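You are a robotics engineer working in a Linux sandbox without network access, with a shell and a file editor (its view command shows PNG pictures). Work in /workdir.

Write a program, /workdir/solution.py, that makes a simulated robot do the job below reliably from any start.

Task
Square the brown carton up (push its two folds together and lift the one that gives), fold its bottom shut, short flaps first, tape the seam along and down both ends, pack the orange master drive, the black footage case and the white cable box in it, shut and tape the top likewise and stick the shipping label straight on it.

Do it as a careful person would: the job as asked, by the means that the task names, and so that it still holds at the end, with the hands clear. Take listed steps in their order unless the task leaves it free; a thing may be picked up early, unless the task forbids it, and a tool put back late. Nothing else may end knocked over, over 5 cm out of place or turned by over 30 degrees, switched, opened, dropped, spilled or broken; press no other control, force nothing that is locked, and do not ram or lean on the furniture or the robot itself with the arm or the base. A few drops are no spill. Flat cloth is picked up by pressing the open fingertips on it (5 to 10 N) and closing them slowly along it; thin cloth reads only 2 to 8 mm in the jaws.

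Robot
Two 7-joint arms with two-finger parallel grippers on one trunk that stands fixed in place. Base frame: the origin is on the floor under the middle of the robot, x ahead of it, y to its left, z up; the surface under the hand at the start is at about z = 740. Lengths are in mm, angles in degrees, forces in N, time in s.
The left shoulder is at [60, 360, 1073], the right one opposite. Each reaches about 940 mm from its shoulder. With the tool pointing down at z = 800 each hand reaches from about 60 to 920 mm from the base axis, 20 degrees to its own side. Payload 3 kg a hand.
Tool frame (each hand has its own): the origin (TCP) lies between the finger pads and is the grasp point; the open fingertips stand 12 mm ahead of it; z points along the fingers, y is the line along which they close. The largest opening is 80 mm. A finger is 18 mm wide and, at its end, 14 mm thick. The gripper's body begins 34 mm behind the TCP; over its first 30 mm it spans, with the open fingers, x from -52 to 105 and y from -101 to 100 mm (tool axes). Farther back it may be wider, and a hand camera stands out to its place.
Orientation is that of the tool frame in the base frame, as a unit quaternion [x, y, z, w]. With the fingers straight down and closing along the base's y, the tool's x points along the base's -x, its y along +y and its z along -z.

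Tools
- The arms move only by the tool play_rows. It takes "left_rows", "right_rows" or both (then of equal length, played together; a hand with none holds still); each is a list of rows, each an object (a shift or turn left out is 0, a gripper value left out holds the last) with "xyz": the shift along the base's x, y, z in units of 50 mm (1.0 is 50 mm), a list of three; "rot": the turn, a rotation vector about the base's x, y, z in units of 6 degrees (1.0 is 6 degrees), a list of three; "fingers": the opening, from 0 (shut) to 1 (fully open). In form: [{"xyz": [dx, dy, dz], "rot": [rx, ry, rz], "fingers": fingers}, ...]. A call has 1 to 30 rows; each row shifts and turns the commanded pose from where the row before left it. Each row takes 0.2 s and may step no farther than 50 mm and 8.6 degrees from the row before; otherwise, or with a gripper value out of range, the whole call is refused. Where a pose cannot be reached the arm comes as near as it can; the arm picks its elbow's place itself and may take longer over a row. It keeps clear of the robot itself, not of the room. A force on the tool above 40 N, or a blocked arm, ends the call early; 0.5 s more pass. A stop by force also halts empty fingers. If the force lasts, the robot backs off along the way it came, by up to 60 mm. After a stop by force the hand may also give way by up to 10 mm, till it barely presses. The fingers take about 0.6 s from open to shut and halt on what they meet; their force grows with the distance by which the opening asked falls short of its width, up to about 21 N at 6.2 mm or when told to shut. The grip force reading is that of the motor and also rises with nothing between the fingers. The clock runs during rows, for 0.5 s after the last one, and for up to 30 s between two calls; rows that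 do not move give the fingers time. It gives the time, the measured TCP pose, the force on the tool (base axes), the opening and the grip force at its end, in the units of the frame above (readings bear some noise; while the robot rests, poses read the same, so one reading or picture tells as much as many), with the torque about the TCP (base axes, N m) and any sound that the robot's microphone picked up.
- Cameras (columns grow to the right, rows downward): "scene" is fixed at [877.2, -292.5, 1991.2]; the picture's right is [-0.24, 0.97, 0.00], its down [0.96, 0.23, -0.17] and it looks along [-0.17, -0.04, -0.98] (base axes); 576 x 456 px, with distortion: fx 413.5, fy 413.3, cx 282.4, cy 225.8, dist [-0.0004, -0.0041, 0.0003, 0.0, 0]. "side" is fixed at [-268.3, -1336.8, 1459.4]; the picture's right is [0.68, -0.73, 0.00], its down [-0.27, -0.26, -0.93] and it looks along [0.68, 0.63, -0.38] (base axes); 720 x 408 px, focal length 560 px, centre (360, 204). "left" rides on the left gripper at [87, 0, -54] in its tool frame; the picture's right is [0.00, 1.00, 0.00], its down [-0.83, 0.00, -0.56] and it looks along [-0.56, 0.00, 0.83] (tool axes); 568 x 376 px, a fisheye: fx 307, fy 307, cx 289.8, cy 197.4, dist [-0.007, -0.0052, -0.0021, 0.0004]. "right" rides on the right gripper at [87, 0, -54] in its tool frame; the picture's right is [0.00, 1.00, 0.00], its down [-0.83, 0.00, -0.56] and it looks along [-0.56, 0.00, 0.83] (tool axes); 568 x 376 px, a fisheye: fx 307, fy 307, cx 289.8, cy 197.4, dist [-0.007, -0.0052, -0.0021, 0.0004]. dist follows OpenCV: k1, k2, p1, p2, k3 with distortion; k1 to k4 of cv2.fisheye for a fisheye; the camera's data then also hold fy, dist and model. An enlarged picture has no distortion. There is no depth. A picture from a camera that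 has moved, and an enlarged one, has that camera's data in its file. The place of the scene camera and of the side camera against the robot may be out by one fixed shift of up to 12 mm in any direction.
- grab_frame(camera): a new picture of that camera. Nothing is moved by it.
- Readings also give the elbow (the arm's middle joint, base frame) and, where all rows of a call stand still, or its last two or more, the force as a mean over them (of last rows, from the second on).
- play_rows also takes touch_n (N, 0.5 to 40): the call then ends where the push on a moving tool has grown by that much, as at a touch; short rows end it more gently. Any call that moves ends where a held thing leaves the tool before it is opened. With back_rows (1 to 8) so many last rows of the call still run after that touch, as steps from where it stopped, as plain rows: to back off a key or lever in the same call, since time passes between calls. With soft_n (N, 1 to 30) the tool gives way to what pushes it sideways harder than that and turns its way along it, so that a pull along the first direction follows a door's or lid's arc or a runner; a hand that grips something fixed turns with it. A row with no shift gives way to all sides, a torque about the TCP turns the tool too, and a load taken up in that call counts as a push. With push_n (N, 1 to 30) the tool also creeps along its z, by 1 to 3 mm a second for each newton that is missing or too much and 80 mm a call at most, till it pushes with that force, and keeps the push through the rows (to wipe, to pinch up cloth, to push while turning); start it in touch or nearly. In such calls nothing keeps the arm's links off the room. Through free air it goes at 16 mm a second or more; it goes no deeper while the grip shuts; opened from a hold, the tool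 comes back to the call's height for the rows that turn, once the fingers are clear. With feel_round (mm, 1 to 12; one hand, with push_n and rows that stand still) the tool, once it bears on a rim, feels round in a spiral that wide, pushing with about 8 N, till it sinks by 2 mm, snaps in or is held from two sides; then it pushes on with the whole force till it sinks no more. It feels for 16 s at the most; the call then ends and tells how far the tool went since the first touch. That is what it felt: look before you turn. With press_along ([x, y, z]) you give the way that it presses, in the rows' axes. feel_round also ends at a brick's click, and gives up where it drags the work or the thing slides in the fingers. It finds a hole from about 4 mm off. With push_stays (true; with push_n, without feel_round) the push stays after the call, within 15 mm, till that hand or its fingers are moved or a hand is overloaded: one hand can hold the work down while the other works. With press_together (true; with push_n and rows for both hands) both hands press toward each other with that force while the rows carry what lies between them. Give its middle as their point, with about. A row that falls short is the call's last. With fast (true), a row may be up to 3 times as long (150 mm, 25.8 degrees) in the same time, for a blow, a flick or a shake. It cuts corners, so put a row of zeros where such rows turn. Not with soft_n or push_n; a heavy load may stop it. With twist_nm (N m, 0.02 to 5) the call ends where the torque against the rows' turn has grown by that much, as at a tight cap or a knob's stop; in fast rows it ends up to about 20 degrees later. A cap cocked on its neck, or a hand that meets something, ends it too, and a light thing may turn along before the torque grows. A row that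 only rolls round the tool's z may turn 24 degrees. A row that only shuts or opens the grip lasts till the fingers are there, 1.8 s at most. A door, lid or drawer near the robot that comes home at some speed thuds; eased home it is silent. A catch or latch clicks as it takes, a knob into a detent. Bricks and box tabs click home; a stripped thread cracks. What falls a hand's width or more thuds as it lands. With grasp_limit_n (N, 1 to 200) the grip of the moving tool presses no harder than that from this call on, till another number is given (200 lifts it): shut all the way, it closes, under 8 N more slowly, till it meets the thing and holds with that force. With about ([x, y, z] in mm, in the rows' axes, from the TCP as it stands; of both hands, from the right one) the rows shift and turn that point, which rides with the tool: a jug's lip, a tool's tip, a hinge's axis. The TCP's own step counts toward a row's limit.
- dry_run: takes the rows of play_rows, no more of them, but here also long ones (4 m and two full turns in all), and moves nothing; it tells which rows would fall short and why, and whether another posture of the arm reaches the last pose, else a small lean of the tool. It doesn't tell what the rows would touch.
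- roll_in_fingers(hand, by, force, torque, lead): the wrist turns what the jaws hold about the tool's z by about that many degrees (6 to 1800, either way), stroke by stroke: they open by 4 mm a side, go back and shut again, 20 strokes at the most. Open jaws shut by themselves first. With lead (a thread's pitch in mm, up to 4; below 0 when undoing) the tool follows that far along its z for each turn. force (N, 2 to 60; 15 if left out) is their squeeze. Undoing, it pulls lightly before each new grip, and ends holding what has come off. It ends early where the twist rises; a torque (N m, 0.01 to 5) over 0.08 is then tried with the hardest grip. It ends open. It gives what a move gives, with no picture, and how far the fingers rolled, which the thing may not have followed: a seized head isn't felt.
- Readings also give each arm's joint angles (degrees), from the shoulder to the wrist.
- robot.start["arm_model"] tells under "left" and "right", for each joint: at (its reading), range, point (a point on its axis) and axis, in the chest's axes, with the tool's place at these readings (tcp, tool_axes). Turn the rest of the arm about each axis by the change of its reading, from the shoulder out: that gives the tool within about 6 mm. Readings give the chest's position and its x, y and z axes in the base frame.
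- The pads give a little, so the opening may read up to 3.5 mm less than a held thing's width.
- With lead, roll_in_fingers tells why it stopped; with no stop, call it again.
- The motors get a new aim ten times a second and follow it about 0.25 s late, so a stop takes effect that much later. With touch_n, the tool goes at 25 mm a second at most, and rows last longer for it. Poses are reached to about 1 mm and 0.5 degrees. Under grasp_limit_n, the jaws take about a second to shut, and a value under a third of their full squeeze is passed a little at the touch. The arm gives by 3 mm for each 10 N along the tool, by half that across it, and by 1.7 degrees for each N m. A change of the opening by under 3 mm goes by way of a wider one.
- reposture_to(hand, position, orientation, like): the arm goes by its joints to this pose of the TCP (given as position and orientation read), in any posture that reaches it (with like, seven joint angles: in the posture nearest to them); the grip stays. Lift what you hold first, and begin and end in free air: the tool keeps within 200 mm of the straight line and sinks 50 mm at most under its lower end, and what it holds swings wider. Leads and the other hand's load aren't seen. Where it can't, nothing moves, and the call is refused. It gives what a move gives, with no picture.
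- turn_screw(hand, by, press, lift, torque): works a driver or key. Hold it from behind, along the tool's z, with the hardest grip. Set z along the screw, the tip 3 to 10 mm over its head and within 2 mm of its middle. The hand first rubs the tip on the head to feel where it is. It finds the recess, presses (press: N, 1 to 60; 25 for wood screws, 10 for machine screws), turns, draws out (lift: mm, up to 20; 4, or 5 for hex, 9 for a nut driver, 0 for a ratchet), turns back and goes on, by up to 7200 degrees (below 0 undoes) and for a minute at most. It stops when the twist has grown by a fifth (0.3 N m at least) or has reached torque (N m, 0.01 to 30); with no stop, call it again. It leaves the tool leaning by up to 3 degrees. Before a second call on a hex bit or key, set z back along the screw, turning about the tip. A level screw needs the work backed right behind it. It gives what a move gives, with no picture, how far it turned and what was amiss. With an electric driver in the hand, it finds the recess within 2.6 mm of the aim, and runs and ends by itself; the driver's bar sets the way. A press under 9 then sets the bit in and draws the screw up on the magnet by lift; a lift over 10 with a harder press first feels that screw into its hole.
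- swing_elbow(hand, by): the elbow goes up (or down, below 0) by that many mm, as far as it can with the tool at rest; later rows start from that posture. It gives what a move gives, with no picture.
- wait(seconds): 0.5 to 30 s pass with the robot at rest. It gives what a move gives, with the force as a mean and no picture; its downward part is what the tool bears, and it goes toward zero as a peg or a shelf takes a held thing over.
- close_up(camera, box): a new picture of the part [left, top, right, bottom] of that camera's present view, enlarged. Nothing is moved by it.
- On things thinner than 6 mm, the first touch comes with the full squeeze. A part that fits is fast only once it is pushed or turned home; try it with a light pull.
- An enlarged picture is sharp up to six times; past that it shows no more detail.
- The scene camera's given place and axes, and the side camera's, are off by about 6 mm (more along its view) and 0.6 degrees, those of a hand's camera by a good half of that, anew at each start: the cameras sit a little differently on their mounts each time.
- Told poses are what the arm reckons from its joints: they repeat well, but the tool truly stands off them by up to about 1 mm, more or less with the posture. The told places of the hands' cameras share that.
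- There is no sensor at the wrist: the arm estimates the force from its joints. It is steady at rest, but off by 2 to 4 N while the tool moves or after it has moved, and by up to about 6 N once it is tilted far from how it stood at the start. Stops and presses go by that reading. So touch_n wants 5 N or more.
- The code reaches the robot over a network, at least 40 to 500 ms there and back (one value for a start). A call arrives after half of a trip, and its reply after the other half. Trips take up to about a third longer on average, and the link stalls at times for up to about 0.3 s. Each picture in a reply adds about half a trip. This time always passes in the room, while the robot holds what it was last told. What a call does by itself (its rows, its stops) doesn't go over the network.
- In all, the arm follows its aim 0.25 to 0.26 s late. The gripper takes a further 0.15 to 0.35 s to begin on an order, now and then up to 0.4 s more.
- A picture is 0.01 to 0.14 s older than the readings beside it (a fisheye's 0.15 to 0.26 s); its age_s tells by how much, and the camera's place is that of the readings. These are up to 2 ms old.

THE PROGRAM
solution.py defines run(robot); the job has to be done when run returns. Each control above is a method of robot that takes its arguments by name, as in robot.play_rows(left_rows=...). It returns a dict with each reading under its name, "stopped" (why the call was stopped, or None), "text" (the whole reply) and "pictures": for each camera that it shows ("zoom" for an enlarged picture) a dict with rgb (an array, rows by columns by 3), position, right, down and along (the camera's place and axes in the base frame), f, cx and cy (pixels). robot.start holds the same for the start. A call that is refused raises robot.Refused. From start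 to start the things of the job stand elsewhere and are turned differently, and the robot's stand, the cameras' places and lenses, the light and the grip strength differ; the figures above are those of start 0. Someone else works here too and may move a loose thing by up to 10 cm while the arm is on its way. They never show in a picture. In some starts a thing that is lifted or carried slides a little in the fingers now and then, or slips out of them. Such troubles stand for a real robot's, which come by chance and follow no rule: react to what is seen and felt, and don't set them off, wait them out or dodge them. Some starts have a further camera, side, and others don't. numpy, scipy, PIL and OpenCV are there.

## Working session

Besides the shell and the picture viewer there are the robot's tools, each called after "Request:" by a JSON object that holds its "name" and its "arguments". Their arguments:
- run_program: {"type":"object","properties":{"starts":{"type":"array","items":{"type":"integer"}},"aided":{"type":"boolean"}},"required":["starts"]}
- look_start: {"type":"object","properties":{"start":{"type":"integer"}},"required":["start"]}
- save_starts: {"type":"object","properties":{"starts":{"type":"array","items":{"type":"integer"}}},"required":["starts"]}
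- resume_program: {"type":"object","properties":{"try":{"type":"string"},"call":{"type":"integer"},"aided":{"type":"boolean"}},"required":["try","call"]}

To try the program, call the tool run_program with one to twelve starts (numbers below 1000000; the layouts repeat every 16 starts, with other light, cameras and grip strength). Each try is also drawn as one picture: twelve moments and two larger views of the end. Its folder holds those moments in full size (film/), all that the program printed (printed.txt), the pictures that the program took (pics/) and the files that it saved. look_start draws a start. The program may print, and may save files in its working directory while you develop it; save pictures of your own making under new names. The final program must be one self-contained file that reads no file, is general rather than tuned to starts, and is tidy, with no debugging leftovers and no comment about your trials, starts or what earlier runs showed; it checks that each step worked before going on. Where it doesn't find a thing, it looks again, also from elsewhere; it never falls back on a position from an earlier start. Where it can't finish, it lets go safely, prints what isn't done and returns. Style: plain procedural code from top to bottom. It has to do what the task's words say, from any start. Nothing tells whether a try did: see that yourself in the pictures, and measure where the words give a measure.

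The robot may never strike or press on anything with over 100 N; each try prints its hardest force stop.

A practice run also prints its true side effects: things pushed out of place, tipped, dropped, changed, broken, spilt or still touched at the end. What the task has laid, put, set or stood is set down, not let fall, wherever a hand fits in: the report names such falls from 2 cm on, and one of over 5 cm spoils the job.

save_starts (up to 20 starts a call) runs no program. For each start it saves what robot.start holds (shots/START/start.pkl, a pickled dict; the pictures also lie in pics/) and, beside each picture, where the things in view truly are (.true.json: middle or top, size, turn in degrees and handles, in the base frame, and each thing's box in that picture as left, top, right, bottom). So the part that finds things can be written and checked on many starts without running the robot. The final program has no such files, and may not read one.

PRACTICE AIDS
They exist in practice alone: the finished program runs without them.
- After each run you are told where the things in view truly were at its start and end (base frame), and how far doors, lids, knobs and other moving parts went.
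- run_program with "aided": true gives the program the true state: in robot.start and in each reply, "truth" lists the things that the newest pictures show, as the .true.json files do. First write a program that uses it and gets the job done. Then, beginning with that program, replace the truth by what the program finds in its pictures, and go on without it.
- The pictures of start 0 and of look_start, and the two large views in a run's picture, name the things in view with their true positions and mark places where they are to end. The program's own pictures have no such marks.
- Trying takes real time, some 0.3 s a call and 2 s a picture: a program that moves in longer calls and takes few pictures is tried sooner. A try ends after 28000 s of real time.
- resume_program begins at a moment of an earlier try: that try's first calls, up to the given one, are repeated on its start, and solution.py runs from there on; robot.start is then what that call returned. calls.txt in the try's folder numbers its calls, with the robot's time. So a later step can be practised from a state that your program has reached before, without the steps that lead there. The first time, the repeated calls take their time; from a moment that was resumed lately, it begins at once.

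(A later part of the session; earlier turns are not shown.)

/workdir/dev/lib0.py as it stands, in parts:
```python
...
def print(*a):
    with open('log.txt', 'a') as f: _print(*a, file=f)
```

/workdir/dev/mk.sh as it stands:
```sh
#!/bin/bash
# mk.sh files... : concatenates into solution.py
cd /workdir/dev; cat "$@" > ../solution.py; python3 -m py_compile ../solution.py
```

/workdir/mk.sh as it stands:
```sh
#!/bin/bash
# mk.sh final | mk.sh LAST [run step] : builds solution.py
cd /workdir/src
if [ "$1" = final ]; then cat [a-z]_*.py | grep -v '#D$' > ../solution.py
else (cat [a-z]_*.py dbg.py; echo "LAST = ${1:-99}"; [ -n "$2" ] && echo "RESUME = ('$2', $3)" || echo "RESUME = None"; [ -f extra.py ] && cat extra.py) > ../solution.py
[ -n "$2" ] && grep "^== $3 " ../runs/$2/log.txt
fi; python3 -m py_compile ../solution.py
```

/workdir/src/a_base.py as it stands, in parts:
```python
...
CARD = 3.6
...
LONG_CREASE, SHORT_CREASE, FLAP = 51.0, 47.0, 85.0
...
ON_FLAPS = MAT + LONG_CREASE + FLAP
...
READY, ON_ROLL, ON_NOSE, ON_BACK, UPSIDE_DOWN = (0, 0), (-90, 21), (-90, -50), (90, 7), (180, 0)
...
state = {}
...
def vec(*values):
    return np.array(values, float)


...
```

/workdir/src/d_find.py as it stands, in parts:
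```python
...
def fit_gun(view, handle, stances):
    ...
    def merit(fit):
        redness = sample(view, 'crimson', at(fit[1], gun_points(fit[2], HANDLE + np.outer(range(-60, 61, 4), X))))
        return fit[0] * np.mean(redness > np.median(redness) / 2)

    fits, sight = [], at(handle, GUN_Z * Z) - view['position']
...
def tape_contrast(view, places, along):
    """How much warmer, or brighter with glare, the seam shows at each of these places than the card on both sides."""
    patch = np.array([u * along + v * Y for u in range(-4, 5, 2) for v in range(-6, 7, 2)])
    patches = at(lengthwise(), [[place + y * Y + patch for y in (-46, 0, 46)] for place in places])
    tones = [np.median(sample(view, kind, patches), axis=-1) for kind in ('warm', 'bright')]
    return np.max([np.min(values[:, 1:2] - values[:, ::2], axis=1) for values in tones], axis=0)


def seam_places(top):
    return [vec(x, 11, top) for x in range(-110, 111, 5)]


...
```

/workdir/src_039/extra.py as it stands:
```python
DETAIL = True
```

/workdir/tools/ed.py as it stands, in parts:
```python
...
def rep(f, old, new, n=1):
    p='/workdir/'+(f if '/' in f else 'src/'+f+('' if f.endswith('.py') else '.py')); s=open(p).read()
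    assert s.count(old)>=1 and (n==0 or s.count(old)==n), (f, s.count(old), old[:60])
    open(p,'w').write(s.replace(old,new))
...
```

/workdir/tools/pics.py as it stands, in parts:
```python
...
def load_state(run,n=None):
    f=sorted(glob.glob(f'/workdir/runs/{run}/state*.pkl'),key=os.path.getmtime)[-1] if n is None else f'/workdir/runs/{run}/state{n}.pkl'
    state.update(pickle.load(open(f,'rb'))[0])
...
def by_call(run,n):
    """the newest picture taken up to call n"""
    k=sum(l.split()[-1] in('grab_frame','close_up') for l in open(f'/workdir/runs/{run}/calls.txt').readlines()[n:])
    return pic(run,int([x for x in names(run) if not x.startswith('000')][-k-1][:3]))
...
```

```bash
cd /workdir && cat src/g_pack.py src/h_label.py; cat tools/drops.py; cat tools/sum.sh
```

```text
# ---------------------------------------------------------------- packing

def holding(spot, top):
    """The left hand's pose on an item whose top is at that height. Its lean keeps the wrist above the carton's flaps."""
    return pose_at(spot, (10, 0, top - 1), rot(Y, 6) @ DOWN)


def item_grasp(name, spot, blocks):
    """The room that the better of the two grasps across an item's width leaves the hand, and that grasp."""
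    _, width, height = ITEMS[name]['size']
    poses = [holding((*spot[:2], yaw), ground(spot) + height)
             for yaw in wrap(spot[2] + 60, 180) - 60 + np.array([0, 180, -180]) if -165 < yaw < 65]
    return max(((min(clearance(hand_points(pose, width + 18), blocks), 15), pose) for pose in poses), key=lambda way: way[0])


def check_item(name):
    """Raises unless the left hand's camera shows the item at its spot, or a second search has borne that spot out."""
    spot = state['items'][name]
    match = likeness(name, look('left'), spot, item_top(name, spot), 10)
    dbg(f'   hand sees {match:.2f}')  #D
    if match < 0.56 and not near(spot, state['doubted'], 4, 4):
        state['doubted'] = spot
        raise Unfinished(f'the {name} is not where it was found')


def hover(name, pose, width):
    """Takes the left hand to just above the pose, and checks that the item is still there."""
    move(gate('left'), step=49, grip=width)
    swing_to('left', moved(pose, 260 * Z))
    go('left', moved(pose, 65 * Z), moved(pose, 60 * Z))
    check_item(name)


def overhead(pose):
    """The upright hand above the pose, high enough to carry an item over the flaps."""
    return vec(*pose[0][:2], CARRY_Z), pose[1] @ rot(Y, -4)


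def carry_item(name, start, *way):
    """Picks an item up, takes it along the way and sets it down by feel at the way's end."""
    _, width, height = ITEMS[name]['size']
    hover(name, start, width + 18)
    go('left', start, step=10)
    grasp('left', name, width, width + 12)
    state['lifted'].add(name)
    go('left', overhead(start), way[0], step=30, turn=6)
    note('over', 'l', q=True)  #D
    call('swing_elbow', hand='left', by=150)
    note('swung', 'l', q=True)  #D
    check_unmoved('carton')
    go('left', *way[1:-1], moved(way[-1], 14 * Z), step=9)
    note('low', 'l', q=True)  #D
    touch('left', (TABLE + height - 3 - measured('left')[0][2]) * Z)
    note('down', 'l')  #D
    fingers(width + 12, 'left')
    del state['held']['left']
    shift('left', 30 * Z, step=8)
    go('left', *way[-2::-1], step=15)


def drag_item(name, end, blocks):
    """Presses on an item with the shut fingers and slides it to the end spot."""
    start, height = state['items'][name], ITEMS[name]['size'][2]

    def press(spot, yaw, lean):
        return by_tips(at(spot, (ground(spot) + height + 9 * abs(sin(lean))) * Z), rot(Z, yaw) @ rot(Y, lean) @ DOWN)

    yaw, lean = max(((yaw, lean) for lean in (0, -12, 20, 35) for yaw in (0, -30, 30, -60, -90, 60, -120, -150)),
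                    key=lambda how: min(15, *(clearance(hand_points(press(spot, *how), 0), blocks) for spot in np.linspace(start, end, 3))))
    dbg('drag', name, start, end, yaw, lean)  #D
    first = press(start, yaw, lean)
    hover(name, first, 0)
    go('left', moved(first, 7 * Z), step=12)
    go('left', moved(first, -3.5 * Z), step=1)
    go('left', *(moved(press(spot, yaw, lean), -3.5 * Z) for spot in np.linspace(start, end, 5)), step=8)
    note('dragged', 'l')  #D
    shift('left', 200 * Z)


def move_item_aside(name, keep_off, standing=()):
    """Takes an item to the nearest place that is off the blocks and leaves room to grasp it; drags it if it is hemmed in."""
    start, (length, width, _) = state['items'][name], ITEMS[name]['size']
    blocks = obstacles(name) + list(standing)
    free, pose = item_grasp(name, start, blocks)

    def release(end):
        return moved(pose, vec(*(end - start)[:2], ground(end) - ground(start)))

    def room(end):
        rim = rim_points(end, length, width)
        if not on_table(rim - 15 * X).all() or np.linalg.norm(end[:2] - SHOULDER['left']) > 720:
            return -999
        at_end = min(item_grasp(name, end, blocks + keep_off)[0], clearance(rim, blocks + keep_off) - 5, 18)
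        if free > 4:
            return min(at_end, clearance(hand_points(release(end), width + 18), blocks))
        on_the_way = min(clearance(rim_points(spot, length, width), blocks) for spot in np.linspace(start, end, 5)[1:])
        return at_end + 3 * min(item_grasp(name, end, blocks)[0] - 10, on_the_way, 5) - 20 * max(ground(end) - ground(start), 0)

    end = max((start + (distance * cos(angle), distance * sin(angle), 0)
               for distance in range(25, 400 if free > 4 else 180, 20) for angle in range(0, 360, 20)), key=room)
    dbg('spot', name, start, end, round(free), round(room(end)))  #D
    require(room(end) > -30, f'there is no room for the {name}')
    if free > 4:
        carry_item(name, pose, overhead(release(end)), release(end))
    else:
        drag_item(name, end, blocks)
    state['items'][name] = end


def items_on(blocks):
    return [name for name, spot in state['items'].items() if clearance(rim_points(spot, *ITEMS[name]['size'][:2]), blocks) < 3]


def carton_block(spot):
    return spot, 2 * (HALF_LONG + CARD), 2 * (HALF_SHORT + CARD), ON_BOTTOM + LONG_CREASE + FLAP


def packing_spot():
    """The spot on the mat, nearest to the work spot, where the left hand reaches the carton's floor."""
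    def merit(spot):
        room = clearance(rim_points(*carton_block(spot)[:3]), fixtures())
        return min(room, 40) - 3 * max(np.linalg.norm(spot[:2] - SHOULDER['left']) - 735, 0) - np.linalg.norm(spot - work_spot()) / 20

    return max((vec(*at(state['mat'], (x, y, 0))[:2], 32) for x in range(-75, 70, 5) for y in range(-30, 120, 5)), key=merit)


def stack_base():
    return MAT + CARD + sum(item['size'][2] for name, item in ITEMS.items() if name not in state['items'])


def way_in(name):
    """The left hand's poses from above the carton down to the item's place on the stack."""
    spot = lengthwise()
    release = holding((*at(spot, -12 * Y)[:2], spot[2] - 90), stack_base() + ITEMS[name]['size'][2])
    entry = overhead(moved(release, rot(Z, spot[2]) @ (0, -5, 0)))
    return entry, moved(entry, -130 * Z), release


def is_packed(name):
    """Looks into the carton: the orange item shows by its colour, the others as more grey and less orange than before."""
    go('left', way_in(name)[0], step=49, may_stop=True)
    floor = [(x, y, MAT + 30) for x in range(-118, 119, 2) for y in range(-84, 85, 2)]
    colours = sample(look('left'), 'saturated', at(state['carton'], floor))
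    colours -= np.median(colours)
    orange, grey = 4 * np.sum(colours > 0.33), 4 * np.sum(colours < -0.17)
    dbg('   inside', orange, grey - orange - state['greyness'])  #D
    packed = orange > 1200 if ITEMS[name]['tone'] == 'warm' else grey - orange > state['greyness'] + 2000
    if packed:
        state['greyness'] = grey - orange
        del state['items'][name]
    return packed


def pack_item(name):
    """Stacks an item in the middle of the carton, where the short flaps swing clear of it."""
    target = packing_spot()
    if 'carry' in state['begun']:
        find_carton(standing_shape(ON_BOTTOM))
        move(gate('left'), {'left': moved(way_in(name)[0], 60 * Z)}, step=49, may_stop=True)
        if is_packed(name):
            return
    for _ in range(7):
        find_carton(standing_shape(ON_BOTTOM))
        find_label()
        find_items()
        spot = lengthwise()
        arrived = near(spot, target, 10, 8)
        route = [carton_block(step) for step in np.linspace(spot, target, 1 if arrived else 4)]
        free, pose = item_grasp(name, state['items'][name], obstacles(name) + route[-1:])
        in_the_way = ([] if arrived else items_on(route)) + ([] if free > 4 else [name])
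        if in_the_way:
            move_item_aside(in_the_way[0], route, route[:1])
        elif not arrived:
            slide_carton(ON_BOTTOM, target)
        else:
            state['begun'].add('carry')
            carry_item(name, pose, *way_in(name))
            return require(is_packed(name), f'the {name} does not show in the carton')
    raise Unfinished(f'there is no room to grasp the {name}')

# ---------------------------------------------------------------- labelling

LABEL_GRIP = rot(Y, -90) @ rot(Z, -90) @ DOWN


def label_pose(spot, x, y, z, pitch, in_hand=(-4, 0, 0)):
    """The left hand's pose that has the label's near edge at (x, y, z) of the spot and the label pitched down ahead."""
    axes = rot(Y, pitch) @ rot(Z, -in_hand[2])
    return pose_at(spot, vec(x, y, z) - axes @ (*in_hand[:2], 0), axes @ LABEL_GRIP)


def carry_label(*poses, **options):
    """Paper is too thin for the hand to feel surely, so a stop for its loss is passed over, and a look decides."""
    for pose in poses:
        require(any(go('left', pose, may_stop=True, **options) for _ in range(4)), 'the left hand was stopped')


def held_label_shape(droop):
    """The label in the fingers: its tab is held flat, and the rest hangs from it by the angle."""
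    length, width = LABEL_SIZE
    crease, rest = (LABEL_TAB - length / 2) * X, length - LABEL_TAB
    return [crease + (block(rest, width, 0) + rest / 2 * X) @ rot(Y, droop).T, crease + block(LABEL_TAB, width, 0) - LABEL_TAB / 2 * X]


def take_label():
    """Pinches the label's free end and peels it off the feeder. Gives the spot of its near edge in the fingers."""
    find_label()
    spot, edge = state['label'], -LABEL_SIZE[0] / 2
    move(gate('left'), step=49, grip=24)
    reposture('left', label_pose(spot, edge - 40, 0, LABEL_Z + 170, 45), (29, 35, -1, 111, -109, 21, 41))
    go('left', label_pose(spot, edge - 35, 0, LABEL_Z + 14, 45), step=25)
    go('left', label_pose(spot, edge - 10, 0, LABEL_Z + 9, 45), label_pose(spot, edge + 8, 0, LABEL_Z + 9, 45), step=5)
    note('under', 'l', q=True)  #D
    go('left', label_pose(spot, edge + LABEL_TAB * (1 - cos(45)), 0, LABEL_Z + LABEL_TAB * sin(45), 45), step=3, grip=14)
    grasp('left', 'label', 1, 24)
    dbg_label()  #D
    carry_label(label_pose(spot, edge - 40, 0, LABEL_Z + 75, 45), label_pose(spot, edge - 105, 0, LABEL_Z + 115, 30), step=8)
    note('peeled', 'l', q=True)  #D
    position, rotation = measured('left')
    axes = rotation @ LABEL_GRIP.T
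    view = look_closer(look(), position + 53 * axes[:, 0], 110)
    view = dict(view, position=(view['position'] - position) @ axes, axes=axes.T @ view['axes'])
    guesses = [(53 * cos(yaw), 53 * sin(yaw), yaw, droop) for yaw in range(-20, 21, 4) for droop in (10, 20, 30)]
    seen, contrast = fit_outline(view, 'bright', held_label_shape, guesses, (4, 1.5))
    dbg('in hand', seen, contrast); dbg_label()  #D
    require(contrast > 0.15, 'the label is not in the hand')
    return (*at(seen, edge * X)[:2], seen[2])


def lay_label(spot, top):
    """Lays the label on the spot, far end first, and pins that end with the right hand while the left one lets go."""
    in_hand, far, rest = take_label(), LABEL_SIZE[0] / 2, LABEL_SIZE[0] - LABEL_TAB

    def held(slope, pitch, back=0, up=0):
        """The label's far end on the carton, its tab pitched and the rest sloping by these angles."""
        return label_pose(spot, far - rest * cos(slope) - LABEL_TAB * cos(pitch) - back, 0,
                          top + rest * sin(slope) + LABEL_TAB * sin(pitch) + up, pitch, in_hand)

    carry_label(held(45, 30, up=50), step=20)
    check_unmoved('carton')
    carry_label(held(45, 30, up=8), step=20)
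    carry_label(held(45, 30), held(30, 37), held(15, 44), held(0, 50), step=3, turn=2)
    note('laid', 'l', q=True); dbg_label()  #D
    pin = pose_at(spot, *by_tips(vec(far - 14, -15, top + 7), rot(Y, 10) @ rot(X, 45) @ rot(Z, -90) @ DOWN))
    move(gate('right'), {'right': moved(pin, vec(0, -80, 80))}, {'right': moved(pin, 15 * Z)}, grip=0)
    go('right', moved(pin, -3 * Z), step=3)
    note('tacked'); dbg_label()  #D
    carry_label(held(0, 50), grip=9)
    del state['held']['left']
    carry_label(held(0, 50, 20, 20), step=2)
    note('released'); dbg_label()  #D
    shift('left', vec(-20, 70, 100), may_stop=True)
    shift('right', 70 * Z)
    move(gate('left'), step=49, may_stop=True)


def press_label(spot, top):
    """Presses the label down with the right hand's fingertips, from end to end."""
    def dab(x, height):
        return pose_at(spot, *by_tips(vec(x, 0, top + height), DOWN))

    places = np.linspace(1, -1, 7) * (LABEL_SIZE[0] / 2 - 12)
    go('right', dab(places[0], 50), dab(places[0], 12), grip=30)
    go('right', *(dab(x, height) for x in places for height in (8, -3.5, -3.5, -3.5, 8)), step=4)
    shift('right', 150 * Z)


def stick_label():
    """Sticks the label lengthwise on one top flap, with the carton where the left wrist passes the right shoulder."""
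    def place():
        return vec(*at(lengthwise(), 43 * Y)[:2], lengthwise()[2])

    shut, top = standing_shape(ON_BOTTOM, 90, 90), ON_BOTTOM + LONG_CREASE + CARD / 2
    find_carton(shut)
    if state['carton'][0] < 535:
        shove_carton(ON_BOTTOM, vec(min(state['mat'][0] + 55, 590), min(work_spot()[1], -280), 0))
        find_carton(shut)
    lay_label(place(), top)
    press_label(place(), top)
    find_carton(shut)
    view = look_closer(look(), at(place(), top * Z), 100)
    match, turn = max((likeness('label', view, place() + (0, 0, turn), top, 30), turn) for turn in range(-20, 21))
    dbg('label match', round(match, 2), turn); dbg_label()  #D
    require(match > 0.5 and abs(turn) < 6, 'the label is not straight on the carton')
"""drops.py runs...: refits each logged dropped gun, compares with the truth, plans the fetch"""
import sys,re; sys.path.insert(0,'/workdir/tools'); args=sys.argv[1:]
exec(open('/workdir/tools/pics.py').read())
said=[]
def dbg(*a): said.append(' '.join(map(str,a)))
def dbg_fit(*a): pass
class Stop(Exception): pass
def move(*a,**k): raise Stop
ims=[]
for run in args:
    load_state(run); log=open(f'/workdir/runs/{run}/log.txt').read(); state['gun place']=state['gun']; seen=[]
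    for m in re.finditer(r'\[(\d+)\] gun \S+:(\S+) c\S+ \S+ c\S+ \S+ c',log):
        n=int(m[1]); old=vec(*map(float,m[2].split(',')))
        if any(np.abs(old-s)[:2].max()<30 for s in seen) or np.abs(old-state['gun place'])[:2].max()<55: continue
        seen.append(old); state['carton']=vec(*map(float,re.findall(r'\] carton (\S+)',log[:m.start()])[-1].split(',')[:3]))
        v=by_call(run,n); D['n']=f'{run[-3:]} {n}'
        c=v['position']+v['axes']@((v['rgb'].shape[1]/2-v['cx'])/v['f'],(v['rgb'].shape[0]/2-v['cy'])/v['f'],1); d=c-v['position']; c=v['position']+d*(GUN_Z-v['position'][2])/d[2]
        h,_=find_patches(v,'crimson',[(0,0,131,27)],c,150); said.clear()
        _,spot,st=fit_gun(v,h,STANCES); im=np.ascontiguousarray(v['rgb'][...,::-1]); state['gun']=spot
        try: fetch_gun(st,st)
        except (Stop,Unfinished) as e: print(re.sub(r'(c\S+ \S+?):\S+ (\S+) (\S+?):\S+',r'\1 \2 \3',said[0]),'|',said[-1].split(')')[-1],e)
        for p in gun_parts(): cv2.polylines(im,[cv2.convexHull(project(v,at(spot,gun_points(st,p))).astype(np.int32))],True,(255,255,0),2)
        cv2.putText(im,f'{D["n"]} {st[0]} {st[1]}',(5,40),0,1.4,(255,0,255),3); ims.append(cv2.resize(im,(280,228)))
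while len(ims)%5: ims.append(ims[0]*0)
cv2.imwrite('/workdir/pics/m.png',np.vstack([np.hstack(ims[i:i+5]) for i in range(0,len(ims),5)]))
#!/bin/bash
# sum.sh [run number] [extra grep]: troubles and last step of each start of a run
cd /workdir; n=${1:-$(ls runs | sort -V | tail -1 | cut -d_ -f1)}
for d in $(ls -d runs/${n}_* | sort -V); do echo "## $d $(grep '^==' $d/log.txt | tail -1)"; grep -E "STOP|CRASH|RETRY|extra \{'[^h]|thud|crack${2:+|$2}" $d/log.txt | cut -c1-210; done; date +%T
```

```bash
cd /workdir && time python3 tools/drops.py 063_start123 064_start138 064_start136 $(cd runs; ls -d 065_*) 2>&1 | cut -c1-220
```

```text
[123 140] gun 0/0:519,-742,24 c0.32 -90/21 c0.26 90/7 c0.17  |  0,0,0 z0.0,0.0,-1.0 turn -19 14 
[123 422] gun -90/-32:583,-424,-17 c0.26 -90/-50 c0.22 -90/-15 c0.21  |  72,-11,0 z-0.5,0.1,-0.9 turn 54 10 
[138 421] gun -90/21:616,-504,214 c0.33 90/7 c0.28 -90/-50 c0.23  |  67,-11,0 z-0.4,-0.3,-0.9 turn -9 8 
[138 438] gun 0/0:511,-465,-26 c0.26 -90/21 c0.20 -90/3 c0.19  |  73,25,40 z0.0,0.0,-1.0 turn -76 6 
[136 447] gun -90/21:627,-491,209 c0.35 180/0 c0.26 90/7 c0.22  |  67,-11,0 z-0.4,-0.2,-0.9 turn -2 8 
[136 464] gun 0/0:505,-482,-39 c0.33 90/7 c0.21 -90/21 c0.18  |  0,0,0 z-0.2,0.2,-1.0 turn 69 12 
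[139 140] gun -90/21:764,-344,234 c0.16 -90/-32 c0.11 -90/-50 c0.10  |  178,-35,0 z-0.0,-0.0,-1.0 turn -19 6 
[139 197] gun -90/21:809,-279,239 c0.27 -90/21 c0.19 180/0 c0.19  |  178,-35,0 z-0.0,0.3,-0.9 turn -18 3 
[140 140] gun -90/21:854,-330,216 c0.28 -90/-50 c0.19 90/7 c0.18  |  178,-35,0 z0.1,0.3,-0.9 turn 4 3 
[141 177] gun -90/-50:809,-378,219 c0.28 -90/21 c0.27 90/7 c0.17  |  46,2,7 z-0.1,0.2,-1.0 turn 3 10 
[142 140] gun -90/-32:669,-452,270 c0.30 -90/-50 c0.24 -90/-15 c0.22  |  54,-6,0 z-0.0,-0.0,-1.0 turn 122 14 
[142 181] gun -90/21:856,-391,200 c0.27 90/7 c0.20 180/0 c0.18  |  178,-35,0 z-0.1,0.2,-1.0 turn 18 4 
[142 258] gun -90/21:819,-433,186 c0.28 90/7 c0.19 180/0 c0.18  |  86,-8,7 z-0.0,0.2,-1.0 turn -148 12 
[142 497] gun -90/21:700,-352,244 c0.37 90/7 c0.31 -90/-50 c0.23  |  178,-35,0 z-0.0,-0.0,-1.0 turn 148 6 
[143 140] gun -90/21:642,-501,-58 c0.34 90/7 c0.27 -90/-32 c0.23  |  86,-9,0 z0.0,-0.0,-1.0 turn 84 14 
[143 181] gun -90/21:843,-319,215 c0.30 90/7 c0.25 -90/-50 c0.22  |  178,-35,0 z-0.1,0.2,-1.0 turn 5 -2 
[144 140] gun -90/21:841,-347,213 c0.34 90/7 c0.26 -90/-50 c0.26  |  178,-35,0 z0.1,0.3,-0.9 turn 6 3 
[145 176] gun -90/21:806,-350,221 c0.29 -90/-50 c0.18 -90/-32 c0.18  |  178,-35,0 z-0.0,-0.0,-1.0 turn -5 6 
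[145 276] gun -90/21:831,-380,200 c0.26 -90/-50 c0.14 90/7 c0.13  |  178,-35,0 z-0.1,0.2,-1.0 turn 19 1 
[146 145] gun 0/0:721,-342,215 c0.20 -90/21 c0.17 -90/3 c0.16  |  -99,0,0 z-0.1,0.2,-1.0 turn 16 -1 
[146 155] gun 0/0:762,-402,215 c0.23 -90/21 c0.18 90/7 c0.17  |  73,25,40 z0.0,0.0,-1.0 turn 136 6 
[146 165] gun 0/0:804,-464,215 c0.24 -90/21 c0.20 90/7 c0.19  |  0,0,0 z0.0,0.0,-1.0 turn 2 11 
[146 223] gun 180/0:781,-503,188 c0.21 90/7 c0.17 -90/21 c0.16  |  0,0,0 z0.0,0.0,-1.0 turn 26 11 
[147 176] gun -90/21:822,-339,222 c0.29 -90/-50 c0.22 -90/21 c0.15  |  178,-35,0 z-0.1,0.2,-1.0 turn -5 4 
[147 208] gun 0/0:486,-596,13 c0.29 -90/21 c0.23 -90/-50 c0.19  |  0,0,0 z0.0,0.0,-1.0 turn 3 14 
[147 249] gun -90/-50:718,-256,19 c0.26 -90/-50 c0.20 -90/21 c0.19  |  53,-4,-7 z-0.3,0.1,-0.9 turn -145 2 
[148 138] gun -90/-50:896,-252,238 c0.29 -90/21 c0.26 90/7 c0.17  |  53,-4,-7 z0.3,0.1,-0.9 turn -7 7 
[148 168] gun -90/21:918,-214,242 c0.26 -90/-50 c0.25 90/7 c0.15  |  178,-35,0 z0.2,-0.1,-1.0 turn -16 0 
[148 199] gun -90/21:963,-167,235 c0.25 -90/-50 c0.20 90/7 c0.13  |  178,-35,0 z0.3,0.1,-0.9 turn -5 3 
real	1m53.489s
user	1m49.539s
sys	0m2.809s
```

View /workdir/pics/m.png

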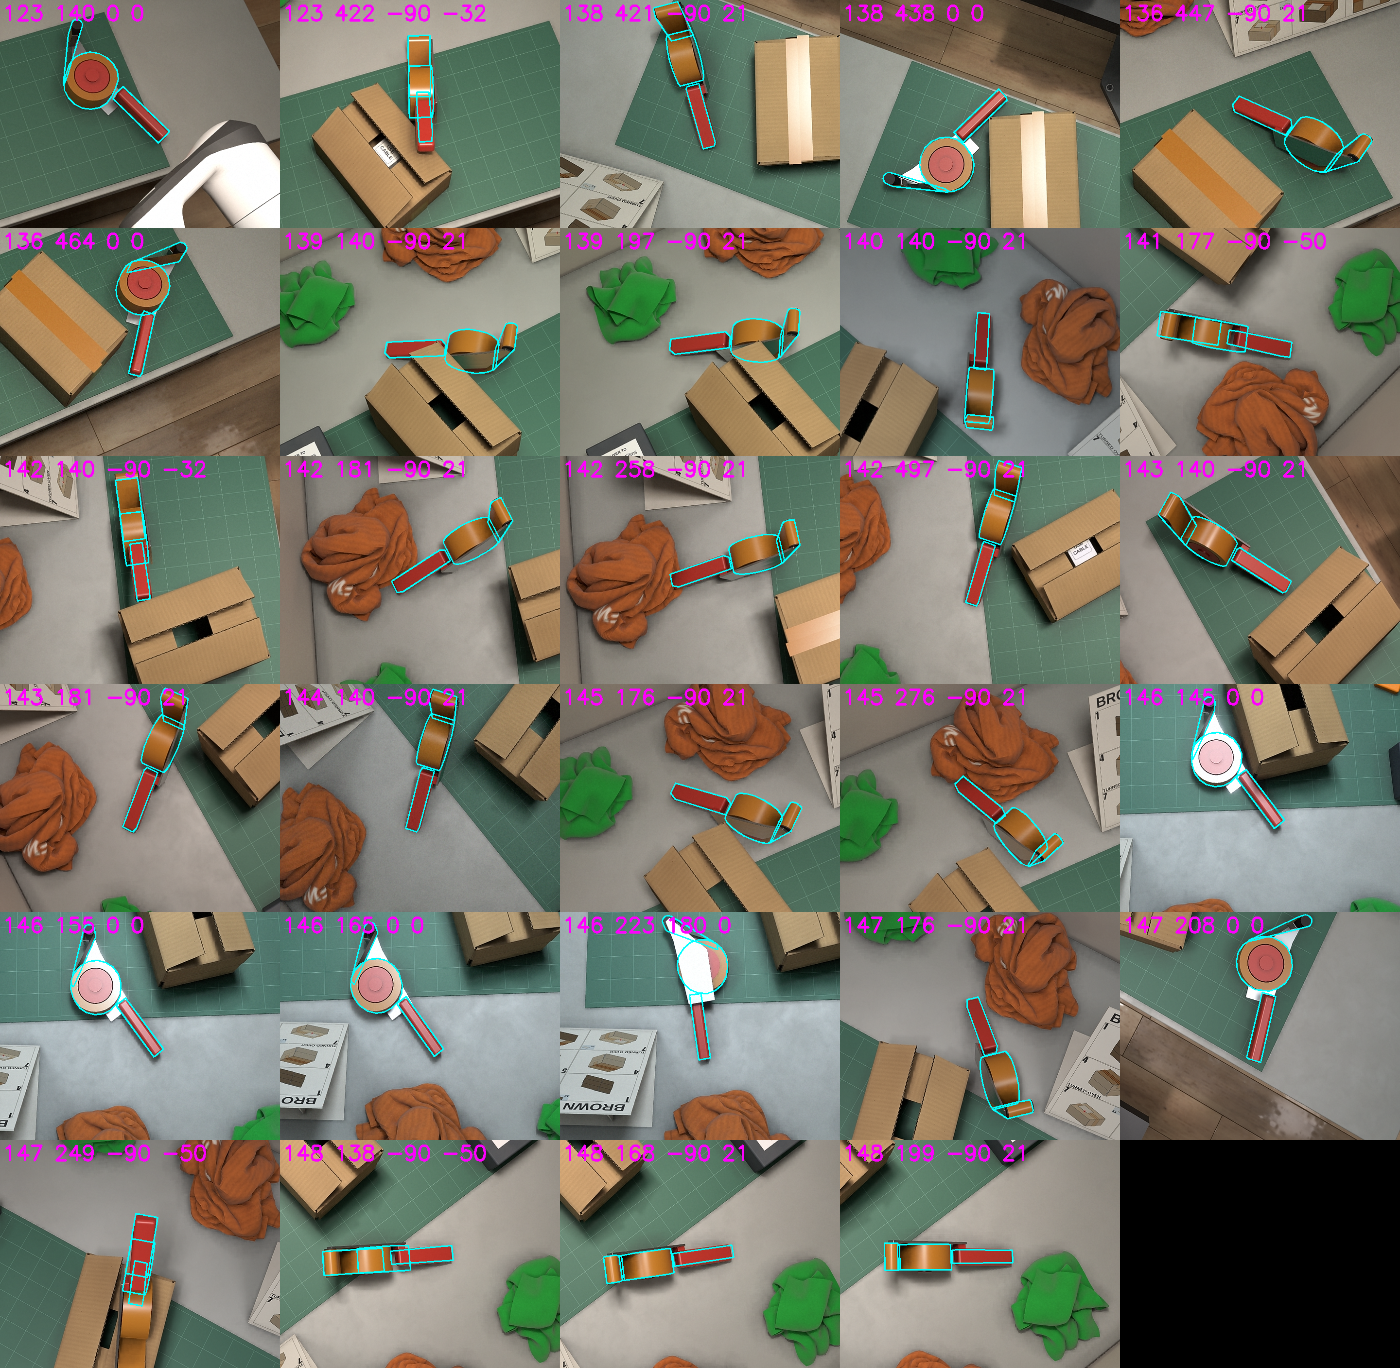

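```bash
cd /workdir && cat tools/ed.py && PYTHONPATH=tools:$PYTHONPATH python3 - <<'E'
from ed import *
rep('d_find', "        return fit[0] * np.mean(redness > np.median(redness) / 2)\n", "        return fit[0] * np.mean(redness > np.median(redness) / 2) * (0.85 if fit[2] == ON_NOSE else 1)\n")
E
grep -n "0.85" src/d_find.py; sed -n 1,200p src/dbg.py
```

```text
"""from ed import *: rep(file, old, new) / span(file, start, end, new)"""
def rep(f, old, new, n=1):
    p='/workdir/'+(f if '/' in f else 'src/'+f+('' if f.endswith('.py') else '.py')); s=open(p).read()
    assert s.count(old)>=1 and (n==0 or s.count(old)==n), (f, s.count(old), old[:60])
    open(p,'w').write(s.replace(old,new))
def span(f, start, end, new):
    p='/workdir/'+(f if '/' in f else 'src/'+f+('' if f.endswith('.py') else '.py')); s=open(p).read()
    a=s.index(start); b=s.index(end,a+1) if end else len(s)
    open(p,'w').write(s[:a]+new+s[b:])
120:        return fit[0] * np.mean(redness > np.median(redness) / 2) * (0.85 if fit[2] == ON_NOSE else 1)


# ================= development aids
import pickle, os, time
np.set_printoptions(precision=1, suppress=True, linewidth=220)
D = {'truth': {}, 'fresh': set(), 'base': 0, 'n': 0, 'fits': 0, 't0': time.time()}
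def fm(v, n=0): return ','.join(f'{x:.{n}f}' for x in v)
def dbg(*a):
    with open('log.txt', 'a') as f: print(*a, file=f)
def dbg_reply(control, r):
    D['n'] += 1
    if r.get('truth'):
        D['fresh'] = {t['name'] for t in r['truth']}
        for t in r['truth']:
            D['truth'][t['name']] = t
            if 'carton' not in t['name'] and 'centre' in t:
                was = D.setdefault('was', {}).setdefault(t['name'], (t['centre'], D['n'])); d = np.subtract(t['centre'], was[0])
                inhand = any(np.linalg.norm(np.subtract(r.get(h + '_position', state['reply'][h + '_position']), t['centre'])) < 70 for h in state['held'])
                if np.linalg.norm(d) > 3.5 and not inhand: dbg(f"   [{was[1]}-{D['n']}] SHIFTED {t['name']} by {fm(d)} to {fm(t['centre'])} yaw {t.get('yaw')} tilt {t.get('tilt')}")
                D['was'][t['name']] = (t['centre'] if np.linalg.norm(d) > 3.5 else was[0], D['n'])
    for h in SIDE:
        q = r.get(h + '_joint angles'); flip = q is not None and abs(q[2]) > 85
        if flip and not D.get('flip' + h): dbg(f"   [{D['n']}] FLIP {h} q{fm(q)} at {fm(r[h + '_position'])}")
        if q is not None: D['flip' + h] = flip
    extra = {k: v for k, v in r.items() if not k.startswith(('left_', 'right_', 'chest', 'left joints', 'right joints', 'stop', 'hardest press')) and k not in ('text', 'time', 'truth', 'pictures') and not (k == 'heard' and not v.replace('rip', '').strip(', '))}
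    if extra and control not in ('grab_frame', 'close_up'): dbg(f"   [{D['n']}] extra", str(extra)[:230])
    if r.get('stopped') and 'changed by as much' not in r['stopped']: dbg(f"   [{D['n']}] STOP", r['stopped'][:120])
def tstr():
    T = D['truth']
    s = ' '.join(''.join(w[0] for w in n.split()[2:4]) + f"{T[n]['now']:.0f}" for n in sorted(D['fresh']) if 'now' in T[n] and 'carton' in n and abs(T[n]['now']) > 2.5 and n.split()[2:] not in (['back', 'wall'], ['left', 'wall']))
    return s
def note(tag, hands='lr', q=False):
    r = state['reply']; out = f"[{D['n']}] {tag}"
    for h in hands:
        h = {'l': 'left', 'r': 'right'}[h]
        p, R = measured(h); e = Rotation.from_matrix(R @ state['aim'][h][1].T).magnitude() * 57.3; d = p - state['aim'][h][0]
        out += f" |{h[0]} {fm(p)}" + (f" d{fm(d)}" if np.abs(d).max() > 1.5 else '') + (f" e{e:.1f}" if e > .8 else '') + f" F{fm(force(h))}" + (f" o{opening(h):.0f}" if 0.5 < opening(h) < 79 else '')
        if q: out += ' q' + fm(r[h + '_joint angles'])
    n = state['heard'].count('rip')
    dbg(out, tstr(), f'rip{n}' if n and 'right' in state['held'] else '')
def dbg_fit(view, shape, v, c):
    im = np.ascontiguousarray(view['rgb'][..., ::-1])
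    for p in shape(*v[3:]): cv2.polylines(im, [(cv2.convexHull(project(view, at(v, p)).astype(np.float32)) * 16).astype(np.int32)], True, (255, 255, 0), 1, cv2.LINE_AA, 4)
    cv2.putText(im, f"{D['n']} {c:.2f}", (5, 25), 0, .8, (255, 0, 255), 2)
    cv2.imwrite(f"fit{D['n']:03d}.jpg", im); D['view'] = view
def true_carton():
    T = D['truth']; F = D['fresh']
    for a, b in (('brown carton', 'brown carton back wall'), ('brown carton left wall', 'brown carton right wall')):
        if a in F and b in F: return (np.array(T[a]['centre']) + T[b]['centre']) / 2
def dbg_carton(view, shape, fit, cs):
    t = true_carton(); T = D['truth']; dbg_fit(view, shape, fit, max(cs))
    s = f" err {fm(fit[:2] - t[:2], 1)} z{t[2]:.0f}" if t is not None else ''
    if 'brown carton' in D['fresh']: s += f" yaw {T['brown carton']['yaw']}"
    for n in ITEMS:
        if n in D['fresh'] and n not in state['items']: s += f" {n[:2]}:{fm(within(fit, T[n]['centre']))}/{wrap(T[n]['yaw'] - fit[2], 180):.0f}"
    dbg(f"[{D['n']}] carton {fm(fit, 1)} c{fm(cs, 2)}" + s, tstr())
def dbg_bared(n):
    if n > 3: dbg(f"   [{D['n']}] bared", n)
def dbg_item(name, spot, c):
    t = D['truth'].get(name) if name in D['fresh'] else None
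    dbg(f"   {name[:5]} {fm(spot)} c{c:.2f}" + (f" err {fm(spot[:2] - t['centre'][:2], 1)},{wrap(spot[2] - t['yaw'] - 90, 180):.0f}" if t else ''))
def dbg_step(number, name):
    if RESUME and not D.get('resumed'):
        if number < RESUME[1]: return False
        saved, n = pickle.load(open(f'/workdir/runs/{RESUME[0]}/state{number}.pkl', 'rb'))
        state.update({k: v for k, v in saved.items() if k != 'lifted' or isinstance(v, set)}); D['n'] = n; D['resumed'] = True; state.setdefault('overview', 'scene')
    if number > LAST + 1: return False
    pickle.dump(({k: v for k, v in state.items() if k != 'robot'}, D['n']), open(f'state{number}.pkl', 'wb'))
    dbg(f"== {number} {name} [call {D['n']}] t={state['reply'].get('time')} real={time.time() - D['t0']:.0f}")
    return number <= LAST
def dbg_crash(tag):
    import traceback, sys
    dbg(f"{tag} [{D['n']}]", repr(sys.exc_info()[1])[:200], ' < '.join(f'{f.name}:{f.lineno}' for f in traceback.extract_tb(sys.exc_info()[2])[::-1]))
    note('then', q=True); call('grab_frame', camera='side' if 'side' in state['robot'].start.get('pictures', {'side': 0}) else 'scene')
def dbg_label():
    call('close_up', camera='side', box=[200, 60, 520, 300]) if 'side' in D.setdefault('cams', state['robot'].start.get('pictures', {})) else call('grab_frame', camera='scene')
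    t = D['truth'].get('shipping label')
    if t and 'shipping label' in D['fresh']: dbg('   label', {k: v for k, v in t.items() if k not in ('name', 'box', 'size', 'boxes')}, 'in carton', within(lengthwise(), t['centre']), round(wrap(t['yaw'] + 90 - lengthwise()[2], 180), 1))
def dbg_low(tag, value, usual):
    if value < usual: dbg(f"   [{D['n']}] LOW {tag} {value:.2f}")
def dbg_true(name):
    t = D['truth'].get(name) if name in D['fresh'] else None
    return f"true {fm(t['centre'])} yaw {t.get('yaw')} tilt {t.get('tilt')}" if t else ''
def dbg_side():
    if 'side' in D.setdefault('cams', state['robot'].start.get('pictures', {})) or RESUME:
        try: v = look('side'); cv2.imwrite(f"side{D['n']:03d}.jpg", look_closer(v, vec(620, -450, 880), 300)['rgb'][..., ::-1])
        except state['robot'].Refused: pass
DETAIL = False
def dbg_gun(say=True):
    if not DETAIL: return ''
    if say: look('right')
    t = D['truth'].get('red tape gun')
    if 'red tape gun' not in D['fresh']: return ''
    p, R = measured('right'); c, h = ((np.array(v) - p) @ R @ DOWN for v in (t['centre'], t['handles'][0]))
    s = f"g{fm(c)} a{np.degrees(np.arctan2(*(c - h)[1::-1])) - 10.3:.0f},{np.degrees(np.arctan2(*(c - h)[2::-2])):.0f}"
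    if say: dbg('  ', s)
    return s
def dbg_roller(stages, options, gun_pose, spot, top, reach):
    for st in stages:
        n = len(state['heard']); x, z, lean = st[:3]
        go('right', gun_pose(*st), **options); r = state['reply']
        p, R = measured('right'); g = within(spot, p + R @ DOWN.T @ reach) - top * Z
        if options['step'] < 20 or st is stages[-1]:
            dbg(f"[{D['n']}] {x - np.sign(x) * 123.6 * (abs(x) > 90):.0f},{z},{lean} d{g[0] - x:.1f},{g[2] - z:.1f} F{fm((force('right') @ rot(Z, spot[2]))[::2])} T{(vec(*r['right_wrist_torque']) @ rot(Z, spot[2]))[1]:.2f} o{opening('right'):.1f}", dbg_gun(False), 'b' + fm(within(spot, D['truth']['brown carton']['centre'])[:1]) if 'brown carton' in D['fresh'] else '', state['heard'][n:])
```

```bash
cd /workdir && awk '/\[2[2-9][0-9]\]|\[30[0-9]\]/,0' runs/065_start139/log.txt | grep -v FLIP | head -70 | cut -c1-230
```

```text
[222] set |r 521,-676,768 F0,2,-2 o22 q-34,33,-0,123,1,24,-46 fb53 lb90 
[229] gun 0/0:524,-679,12 c0.33 -90/21:515,-668,20 c0.25 180/0:515,-653,29 c0.19 
[234] held |l 510,-277,948 d1,-0,8 F3,2,12 o75 q49,39,9,88,-40,33,61 bb90 fb90 lb90 rb92 
   [238-239] SHIFTED red tape gun by 4,0,0 to 560,-652,773 yaw 11.0 tilt 0
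[240] grasp |r 537,-677,769 F-2,2,1 o22 bb90 fb90 lb90 rb92 
[246] pressed 22 |l 507,-278,948 d-2,-1,8 F-2,1,10 o76 q49,39,9,88,-40,33,61 |r 728,-242,1062 e2.1 F8,4,-1 o24 q-25,45,24,80,66,97,60 bb90 fb90 lb90 rb92 rip1
[249] free |r 637,-260,1105 F3,2,-0 o22 bb90 fb90 lb90 rb92 rip2
[251] mid |r 595,-270,1119 d-1,-2,6 F5,1,7 o22 bb90 fb90 lb90 rb92 rip5
[253] side |l 566,-192,948 d-0,0,8 F0,3,11 o76 q12,42,40,96,-19,29,-25 |r 595,-270,1119 d-1,-2,6 e0.9 F4,-1,7 o22 q-36,19,25,111,68,104,38 bb90 fb90 lb90 rb92 rip5
   [254] extra {'heard': 'snap, rip, rip, rip'}
[255] top reach 170.9 |r 467,-297,1119 d1,-3,3 e0.8 F3,2,7 o22 q-42,0,20,133,66,113,29 bb90 fb90 lb90 rb92 rip9
[257] near |l 566,-192,948 d0,-0,8 F-0,1,11 o76 q12,42,40,96,-19,29,-25 |r 269,-338,930 d0,-3,2 F2,2,0 o22 q-45,9,7,158,41,99,-91 bb90 fb90 lb90 rb92 rip9
[258] down 4 36 rip |r 277,-336,928 d8,-2,2 F-4,-0,0 o22 bb90 fb90 lb90 rb92 rip10
[259] down 4 36 rip, rip |r 279,-336,892 d10,-1,2 F-1,2,2 o22 bb90 fb90 lb90 rb92 rip12
heard rrrrrsnaprrrrrrr
[261] cut 45 wall -12.6 |r 357,-316,1034 e0.9 F-4,0,-1 o22 bb90 fb90 lb90 rb92 
   [262] extra {'heard': 'snap'}
[262] cut 38 wall -12.6 |r 376,-312,1044 e1.2 F-5,-0,0 o22 bb90 fb90 lb90 rb92 
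   [264] extra {'heard': 'thud'}
[264] FORCED 6/13 |r 474,-415,1137 F1,3,4 o48 bb90 fb90 lb90 rb92 
RETRY [264] Unfinished('forced drop') call:1808 < move:180 < go:195 < roller:1268 < run_tape:1322 < tape_seam:1362 < succeeds:1663
[264] then |l 568,-192,948 d2,1,8 F3,-0,11 o76 q12,42,40,96,-19,29,-25 |r 474,-415,1137 F1,3,4 o48 q-39,9,6,119,57,124,30 bb90 fb90 lb90 rb92 
[275] carton 582.4,-259.5,13.4,0.9 c0.30,0.27 yaw 13.0 
   [275] LOW handle 0.07
   LOOK AGAIN tape gun
   [277] LOW handle 0.17
   LOOK AGAIN tape gun
   [279] LOW handle 0.16
RETRY [279] Unfinished('the tape gun is not to be seen') looks:508 < find_gun:605 < ready_gun:1221 < tape_seam:1355 < succeeds:1663
[279] then |l 150,740,1120 F-0,0,-1 q-76,-30,-1,141,-0,69,-1 |r 543,-495,1130 F-1,2,1 o78 q-44,3,31,104,-6,93,-12 bb90 fb90 lb90 rb91 rw88 
[289] carton 582.5,-259.6,13.5,0.8 c0.30,0.27 yaw 13.0 
   [289] LOW handle 0.07
   LOOK AGAIN tape gun
   [291] LOW handle 0.17
   LOOK AGAIN tape gun
   [293] LOW handle 0.16
RETRY [293] Unfinished('the tape gun is not to be seen') looks:508 < find_gun:605 < ready_gun:1221 < tape_seam:1355 < succeeds:1663
[293] then |l 150,740,1120 F1,-1,0 q-75,-30,-1,141,-1,69,-1 |r 542,-496,1131 F-1,1,1 o78 q-43,3,30,104,-6,93,-12 bb90 fb90 lb90 rb91 rw88 
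[303] carton 582.5,-259.6,13.5,0.8 c0.30,0.27 yaw 13.0 
   [303] LOW handle 0.07
   LOOK AGAIN tape gun
   [305] LOW handle 0.16
   LOOK AGAIN tape gun
   [307] LOW handle 0.16
RETRY [307] Unfinished('the tape gun is not to be seen') looks:508 < find_gun:605 < ready_gun:1221 < tape_seam:1355 < succeeds:1663
[307] then |l 150,740,1120 F0,1,-0 q-76,-30,-1,141,-0,69,-1 |r 543,-495,1130 F-1,-1,0 o78 q-44,3,31,104,-6,93,-12 bb90 fb90 lb90 rb91 rw88 
[317] carton 582.5,-259.6,13.5,0.8 c0.30,0.27 yaw 13.0 
   [317] LOW handle 0.07
   LOOK AGAIN tape gun
   [319] LOW handle 0.17
   LOOK AGAIN tape gun
   [321] LOW handle 0.17
RETRY [321] Unfinished('the tape gun is not to be seen') looks:508 < find_gun:605 < ready_gun:1221 < tape_seam:1355 < succeeds:1663
[321] then |l 150,740,1120 F1,-1,1 q-76,-30,-0,141,-0,69,-2 |r 543,-495,1130 F-1,0,2 o78 q-44,3,32,104,-6,93,-12 bb90 fb90 lb90 rb91 rw88 
[331] carton 582.5,-259.6,13.5,0.9 c0.30,0.27 yaw 13.0 
   [331] LOW handle 0.07
   LOOK AGAIN tape gun
   [333] LOW handle 0.18
   LOOK AGAIN tape gun
   [335] LOW handle 0.17
RETRY [335] Unfinished('the tape gun is not to be seen') looks:508 < find_gun:605 < ready_gun:1221 < tape_seam:1355 < succeeds:1663
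[335] then |l 150,740,1120 F1,-0,-0 q-76,-30,-0,141,-0,69,-2 |r 543,-496,1130 F-1,2,-0 o78 q-44,3,31,104,-6,93,-12 bb90 fb90 lb90 rb91 rw88 
[345] carton 582.5,-259.6,13.5,0.8 c0.30,0.27 yaw 13.0 
   [345] LOW handle 0.07
   LOOK AGAIN tape gun
   [347] LOW handle 0.17
   LOOK AGAIN tape gun
   [349] LOW handle 0.17
RETRY [349] Unfinished('the tape gun is not to be seen') looks:508 < find_gun:605 < ready_gun:1221 < tape_seam:1355 < succeeds:1663
[349] then |l 150,740,1120 F1,1,0 q-76,-30,-1,141,-0,69,-1 |r 543,-495,1130 F-1,2,0 o78 q-44,3,31,104,-6,93,-12 bb90 fb90 lb90 rb91 rw88 
```

```bash
cd /workdir && for n in 05 06; do grep -H "^heard.*snap" runs/${n}*/log.txt | cut -c1-100; done; echo; echo total $(cat runs/05[3-9]*/log.txt runs/06*/log.txt | grep -c "^heard"); cat runs/06[2-5]*/log.txt | grep -o "top reach [0-9.]*" | awk '{printf "%d\n",$3}' | sort -n | uniq -c | tr '\n' ' '; echo; cat runs/06[2-5]*/log.txt | grep -o "pressed [0-9]*" | sort | uniq -c
```

```text
runs/065_start139/log.txt:heard rrrrrsnaprrrrrrr

total 86
      2 167      32 168      24 169       6 170       2 171 
      4 pressed 14
      1 pressed 22
     61 pressed 7
```

```bash
cd /workdir && cat tools/pics.py && ./mk.sh 99 && python3 - <<'E'
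exec(open('/workdir/tools/pics.py').read())
run='065_start139'; load_state(run); state['carton']=vec(582.4,-259.5,13.4)
top=ON_FLAPS+LONG_CREASE+CARD/2
for n in (274,275):
    v=by_call(run,n); print(n, v['rgb'].shape, np.round(tape_contrast(v, seam_places(top), X)*100).astype(int).tolist())
cv2.imwrite('pics/m.png', v['rgb'][...,::-1])
E
```

```text
"""loads a run's pictures as views of the solution"""
import json,glob,os,pickle,sys
os.makedirs('/tmp/mock',exist_ok=True); os.chdir('/tmp/mock')
exec(open('/workdir/solution.py').read())
def load_state(run,n=None):
    f=sorted(glob.glob(f'/workdir/runs/{run}/state*.pkl'),key=os.path.getmtime)[-1] if n is None else f'/workdir/runs/{run}/state{n}.pkl'
    state.update(pickle.load(open(f,'rb'))[0])
def pic(run,n):
    f=glob.glob(f'/workdir/runs/{run}/pics/{n:03d}_*.png')[0]; c=json.load(open(f[:-4]+'.json')); c['position']=np.array(c['position']); c['rgb']=cv2.imread(f)[...,::-1]
    return as_view(c,state['correction'] if c['position'][2]>1600 else np.zeros(6))
def names(run): return [os.path.basename(f)[:-4] for f in sorted(glob.glob(f'/workdir/runs/{run}/pics/*.png'))]
def by_call(run,n):
    """the newest picture taken up to call n"""
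    k=sum(l.split()[-1] in('grab_frame','close_up') for l in open(f'/workdir/runs/{run}/calls.txt').readlines()[n:])
    return pic(run,int([x for x in names(run) if not x.startswith('000')][-k-1][:3]))
def recalibrate(run):
    """mat and camera correction of a run of the final build, from its pictures"""
    state['correction']=np.zeros(6); ns=[int(n[:3]) for n in names(run) if not n.startswith('000')]
    def mat(v):
        s=find_patches(v,'green',[(0,0,*MAT_SIZE)],vec(600,-200,MAT),400,range(-12,13,2),grain=8)[0]; state['mat']=fit_outline(v,'green',lambda:[block(*MAT_SIZE,MAT)],s,(8,4))[0]
    mat(pic(run,ns[0])); R=rot(X,80)@rot(Z,-90)@DOWN; S=[]
    for n,(x,y,z) in zip(ns[1:],((500,-120,1050),(680,-120,900),(680,120,1050),(500,120,880),(590,0,860),(590,0,1080))):
        v=pic(run,n); p=vec(x,state['mat'][1]+y,z); px=find_fingers(v,p,R)
        if px is not None: S.append((v,p+R@FINGER_FACE,px))
    state['correction']=camera_correction(S); mat(pic(run,ns[7])); return len(S)
274 (454, 576, 3) [39, 40, 40, 42, 43, 43, 45, 46, 47, 48, 49, 49, 51, 52, 52, 53, 54, 54, 39, 0, -1, -1, -1, -1, -1, -1, -2, -2, -2, -1, -2, -2, -1, -2, 0, 52, 65, 66, 66, 66, 67, 67, 69, 69, 70]
275 (454, 576, 3) [39, 39, 40, 41, 43, 43, 45, 45, 46, 47, 48, 49, 50, 51, 52, 53, 54, 55, 43, -1, -1, -1, -2, -1, -1, -1, -2, -2, -2, -2, -2, -1, -2, -2, 0, 57, 64, 65, 66, 66, 67, 67, 68, 68, 69]
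```

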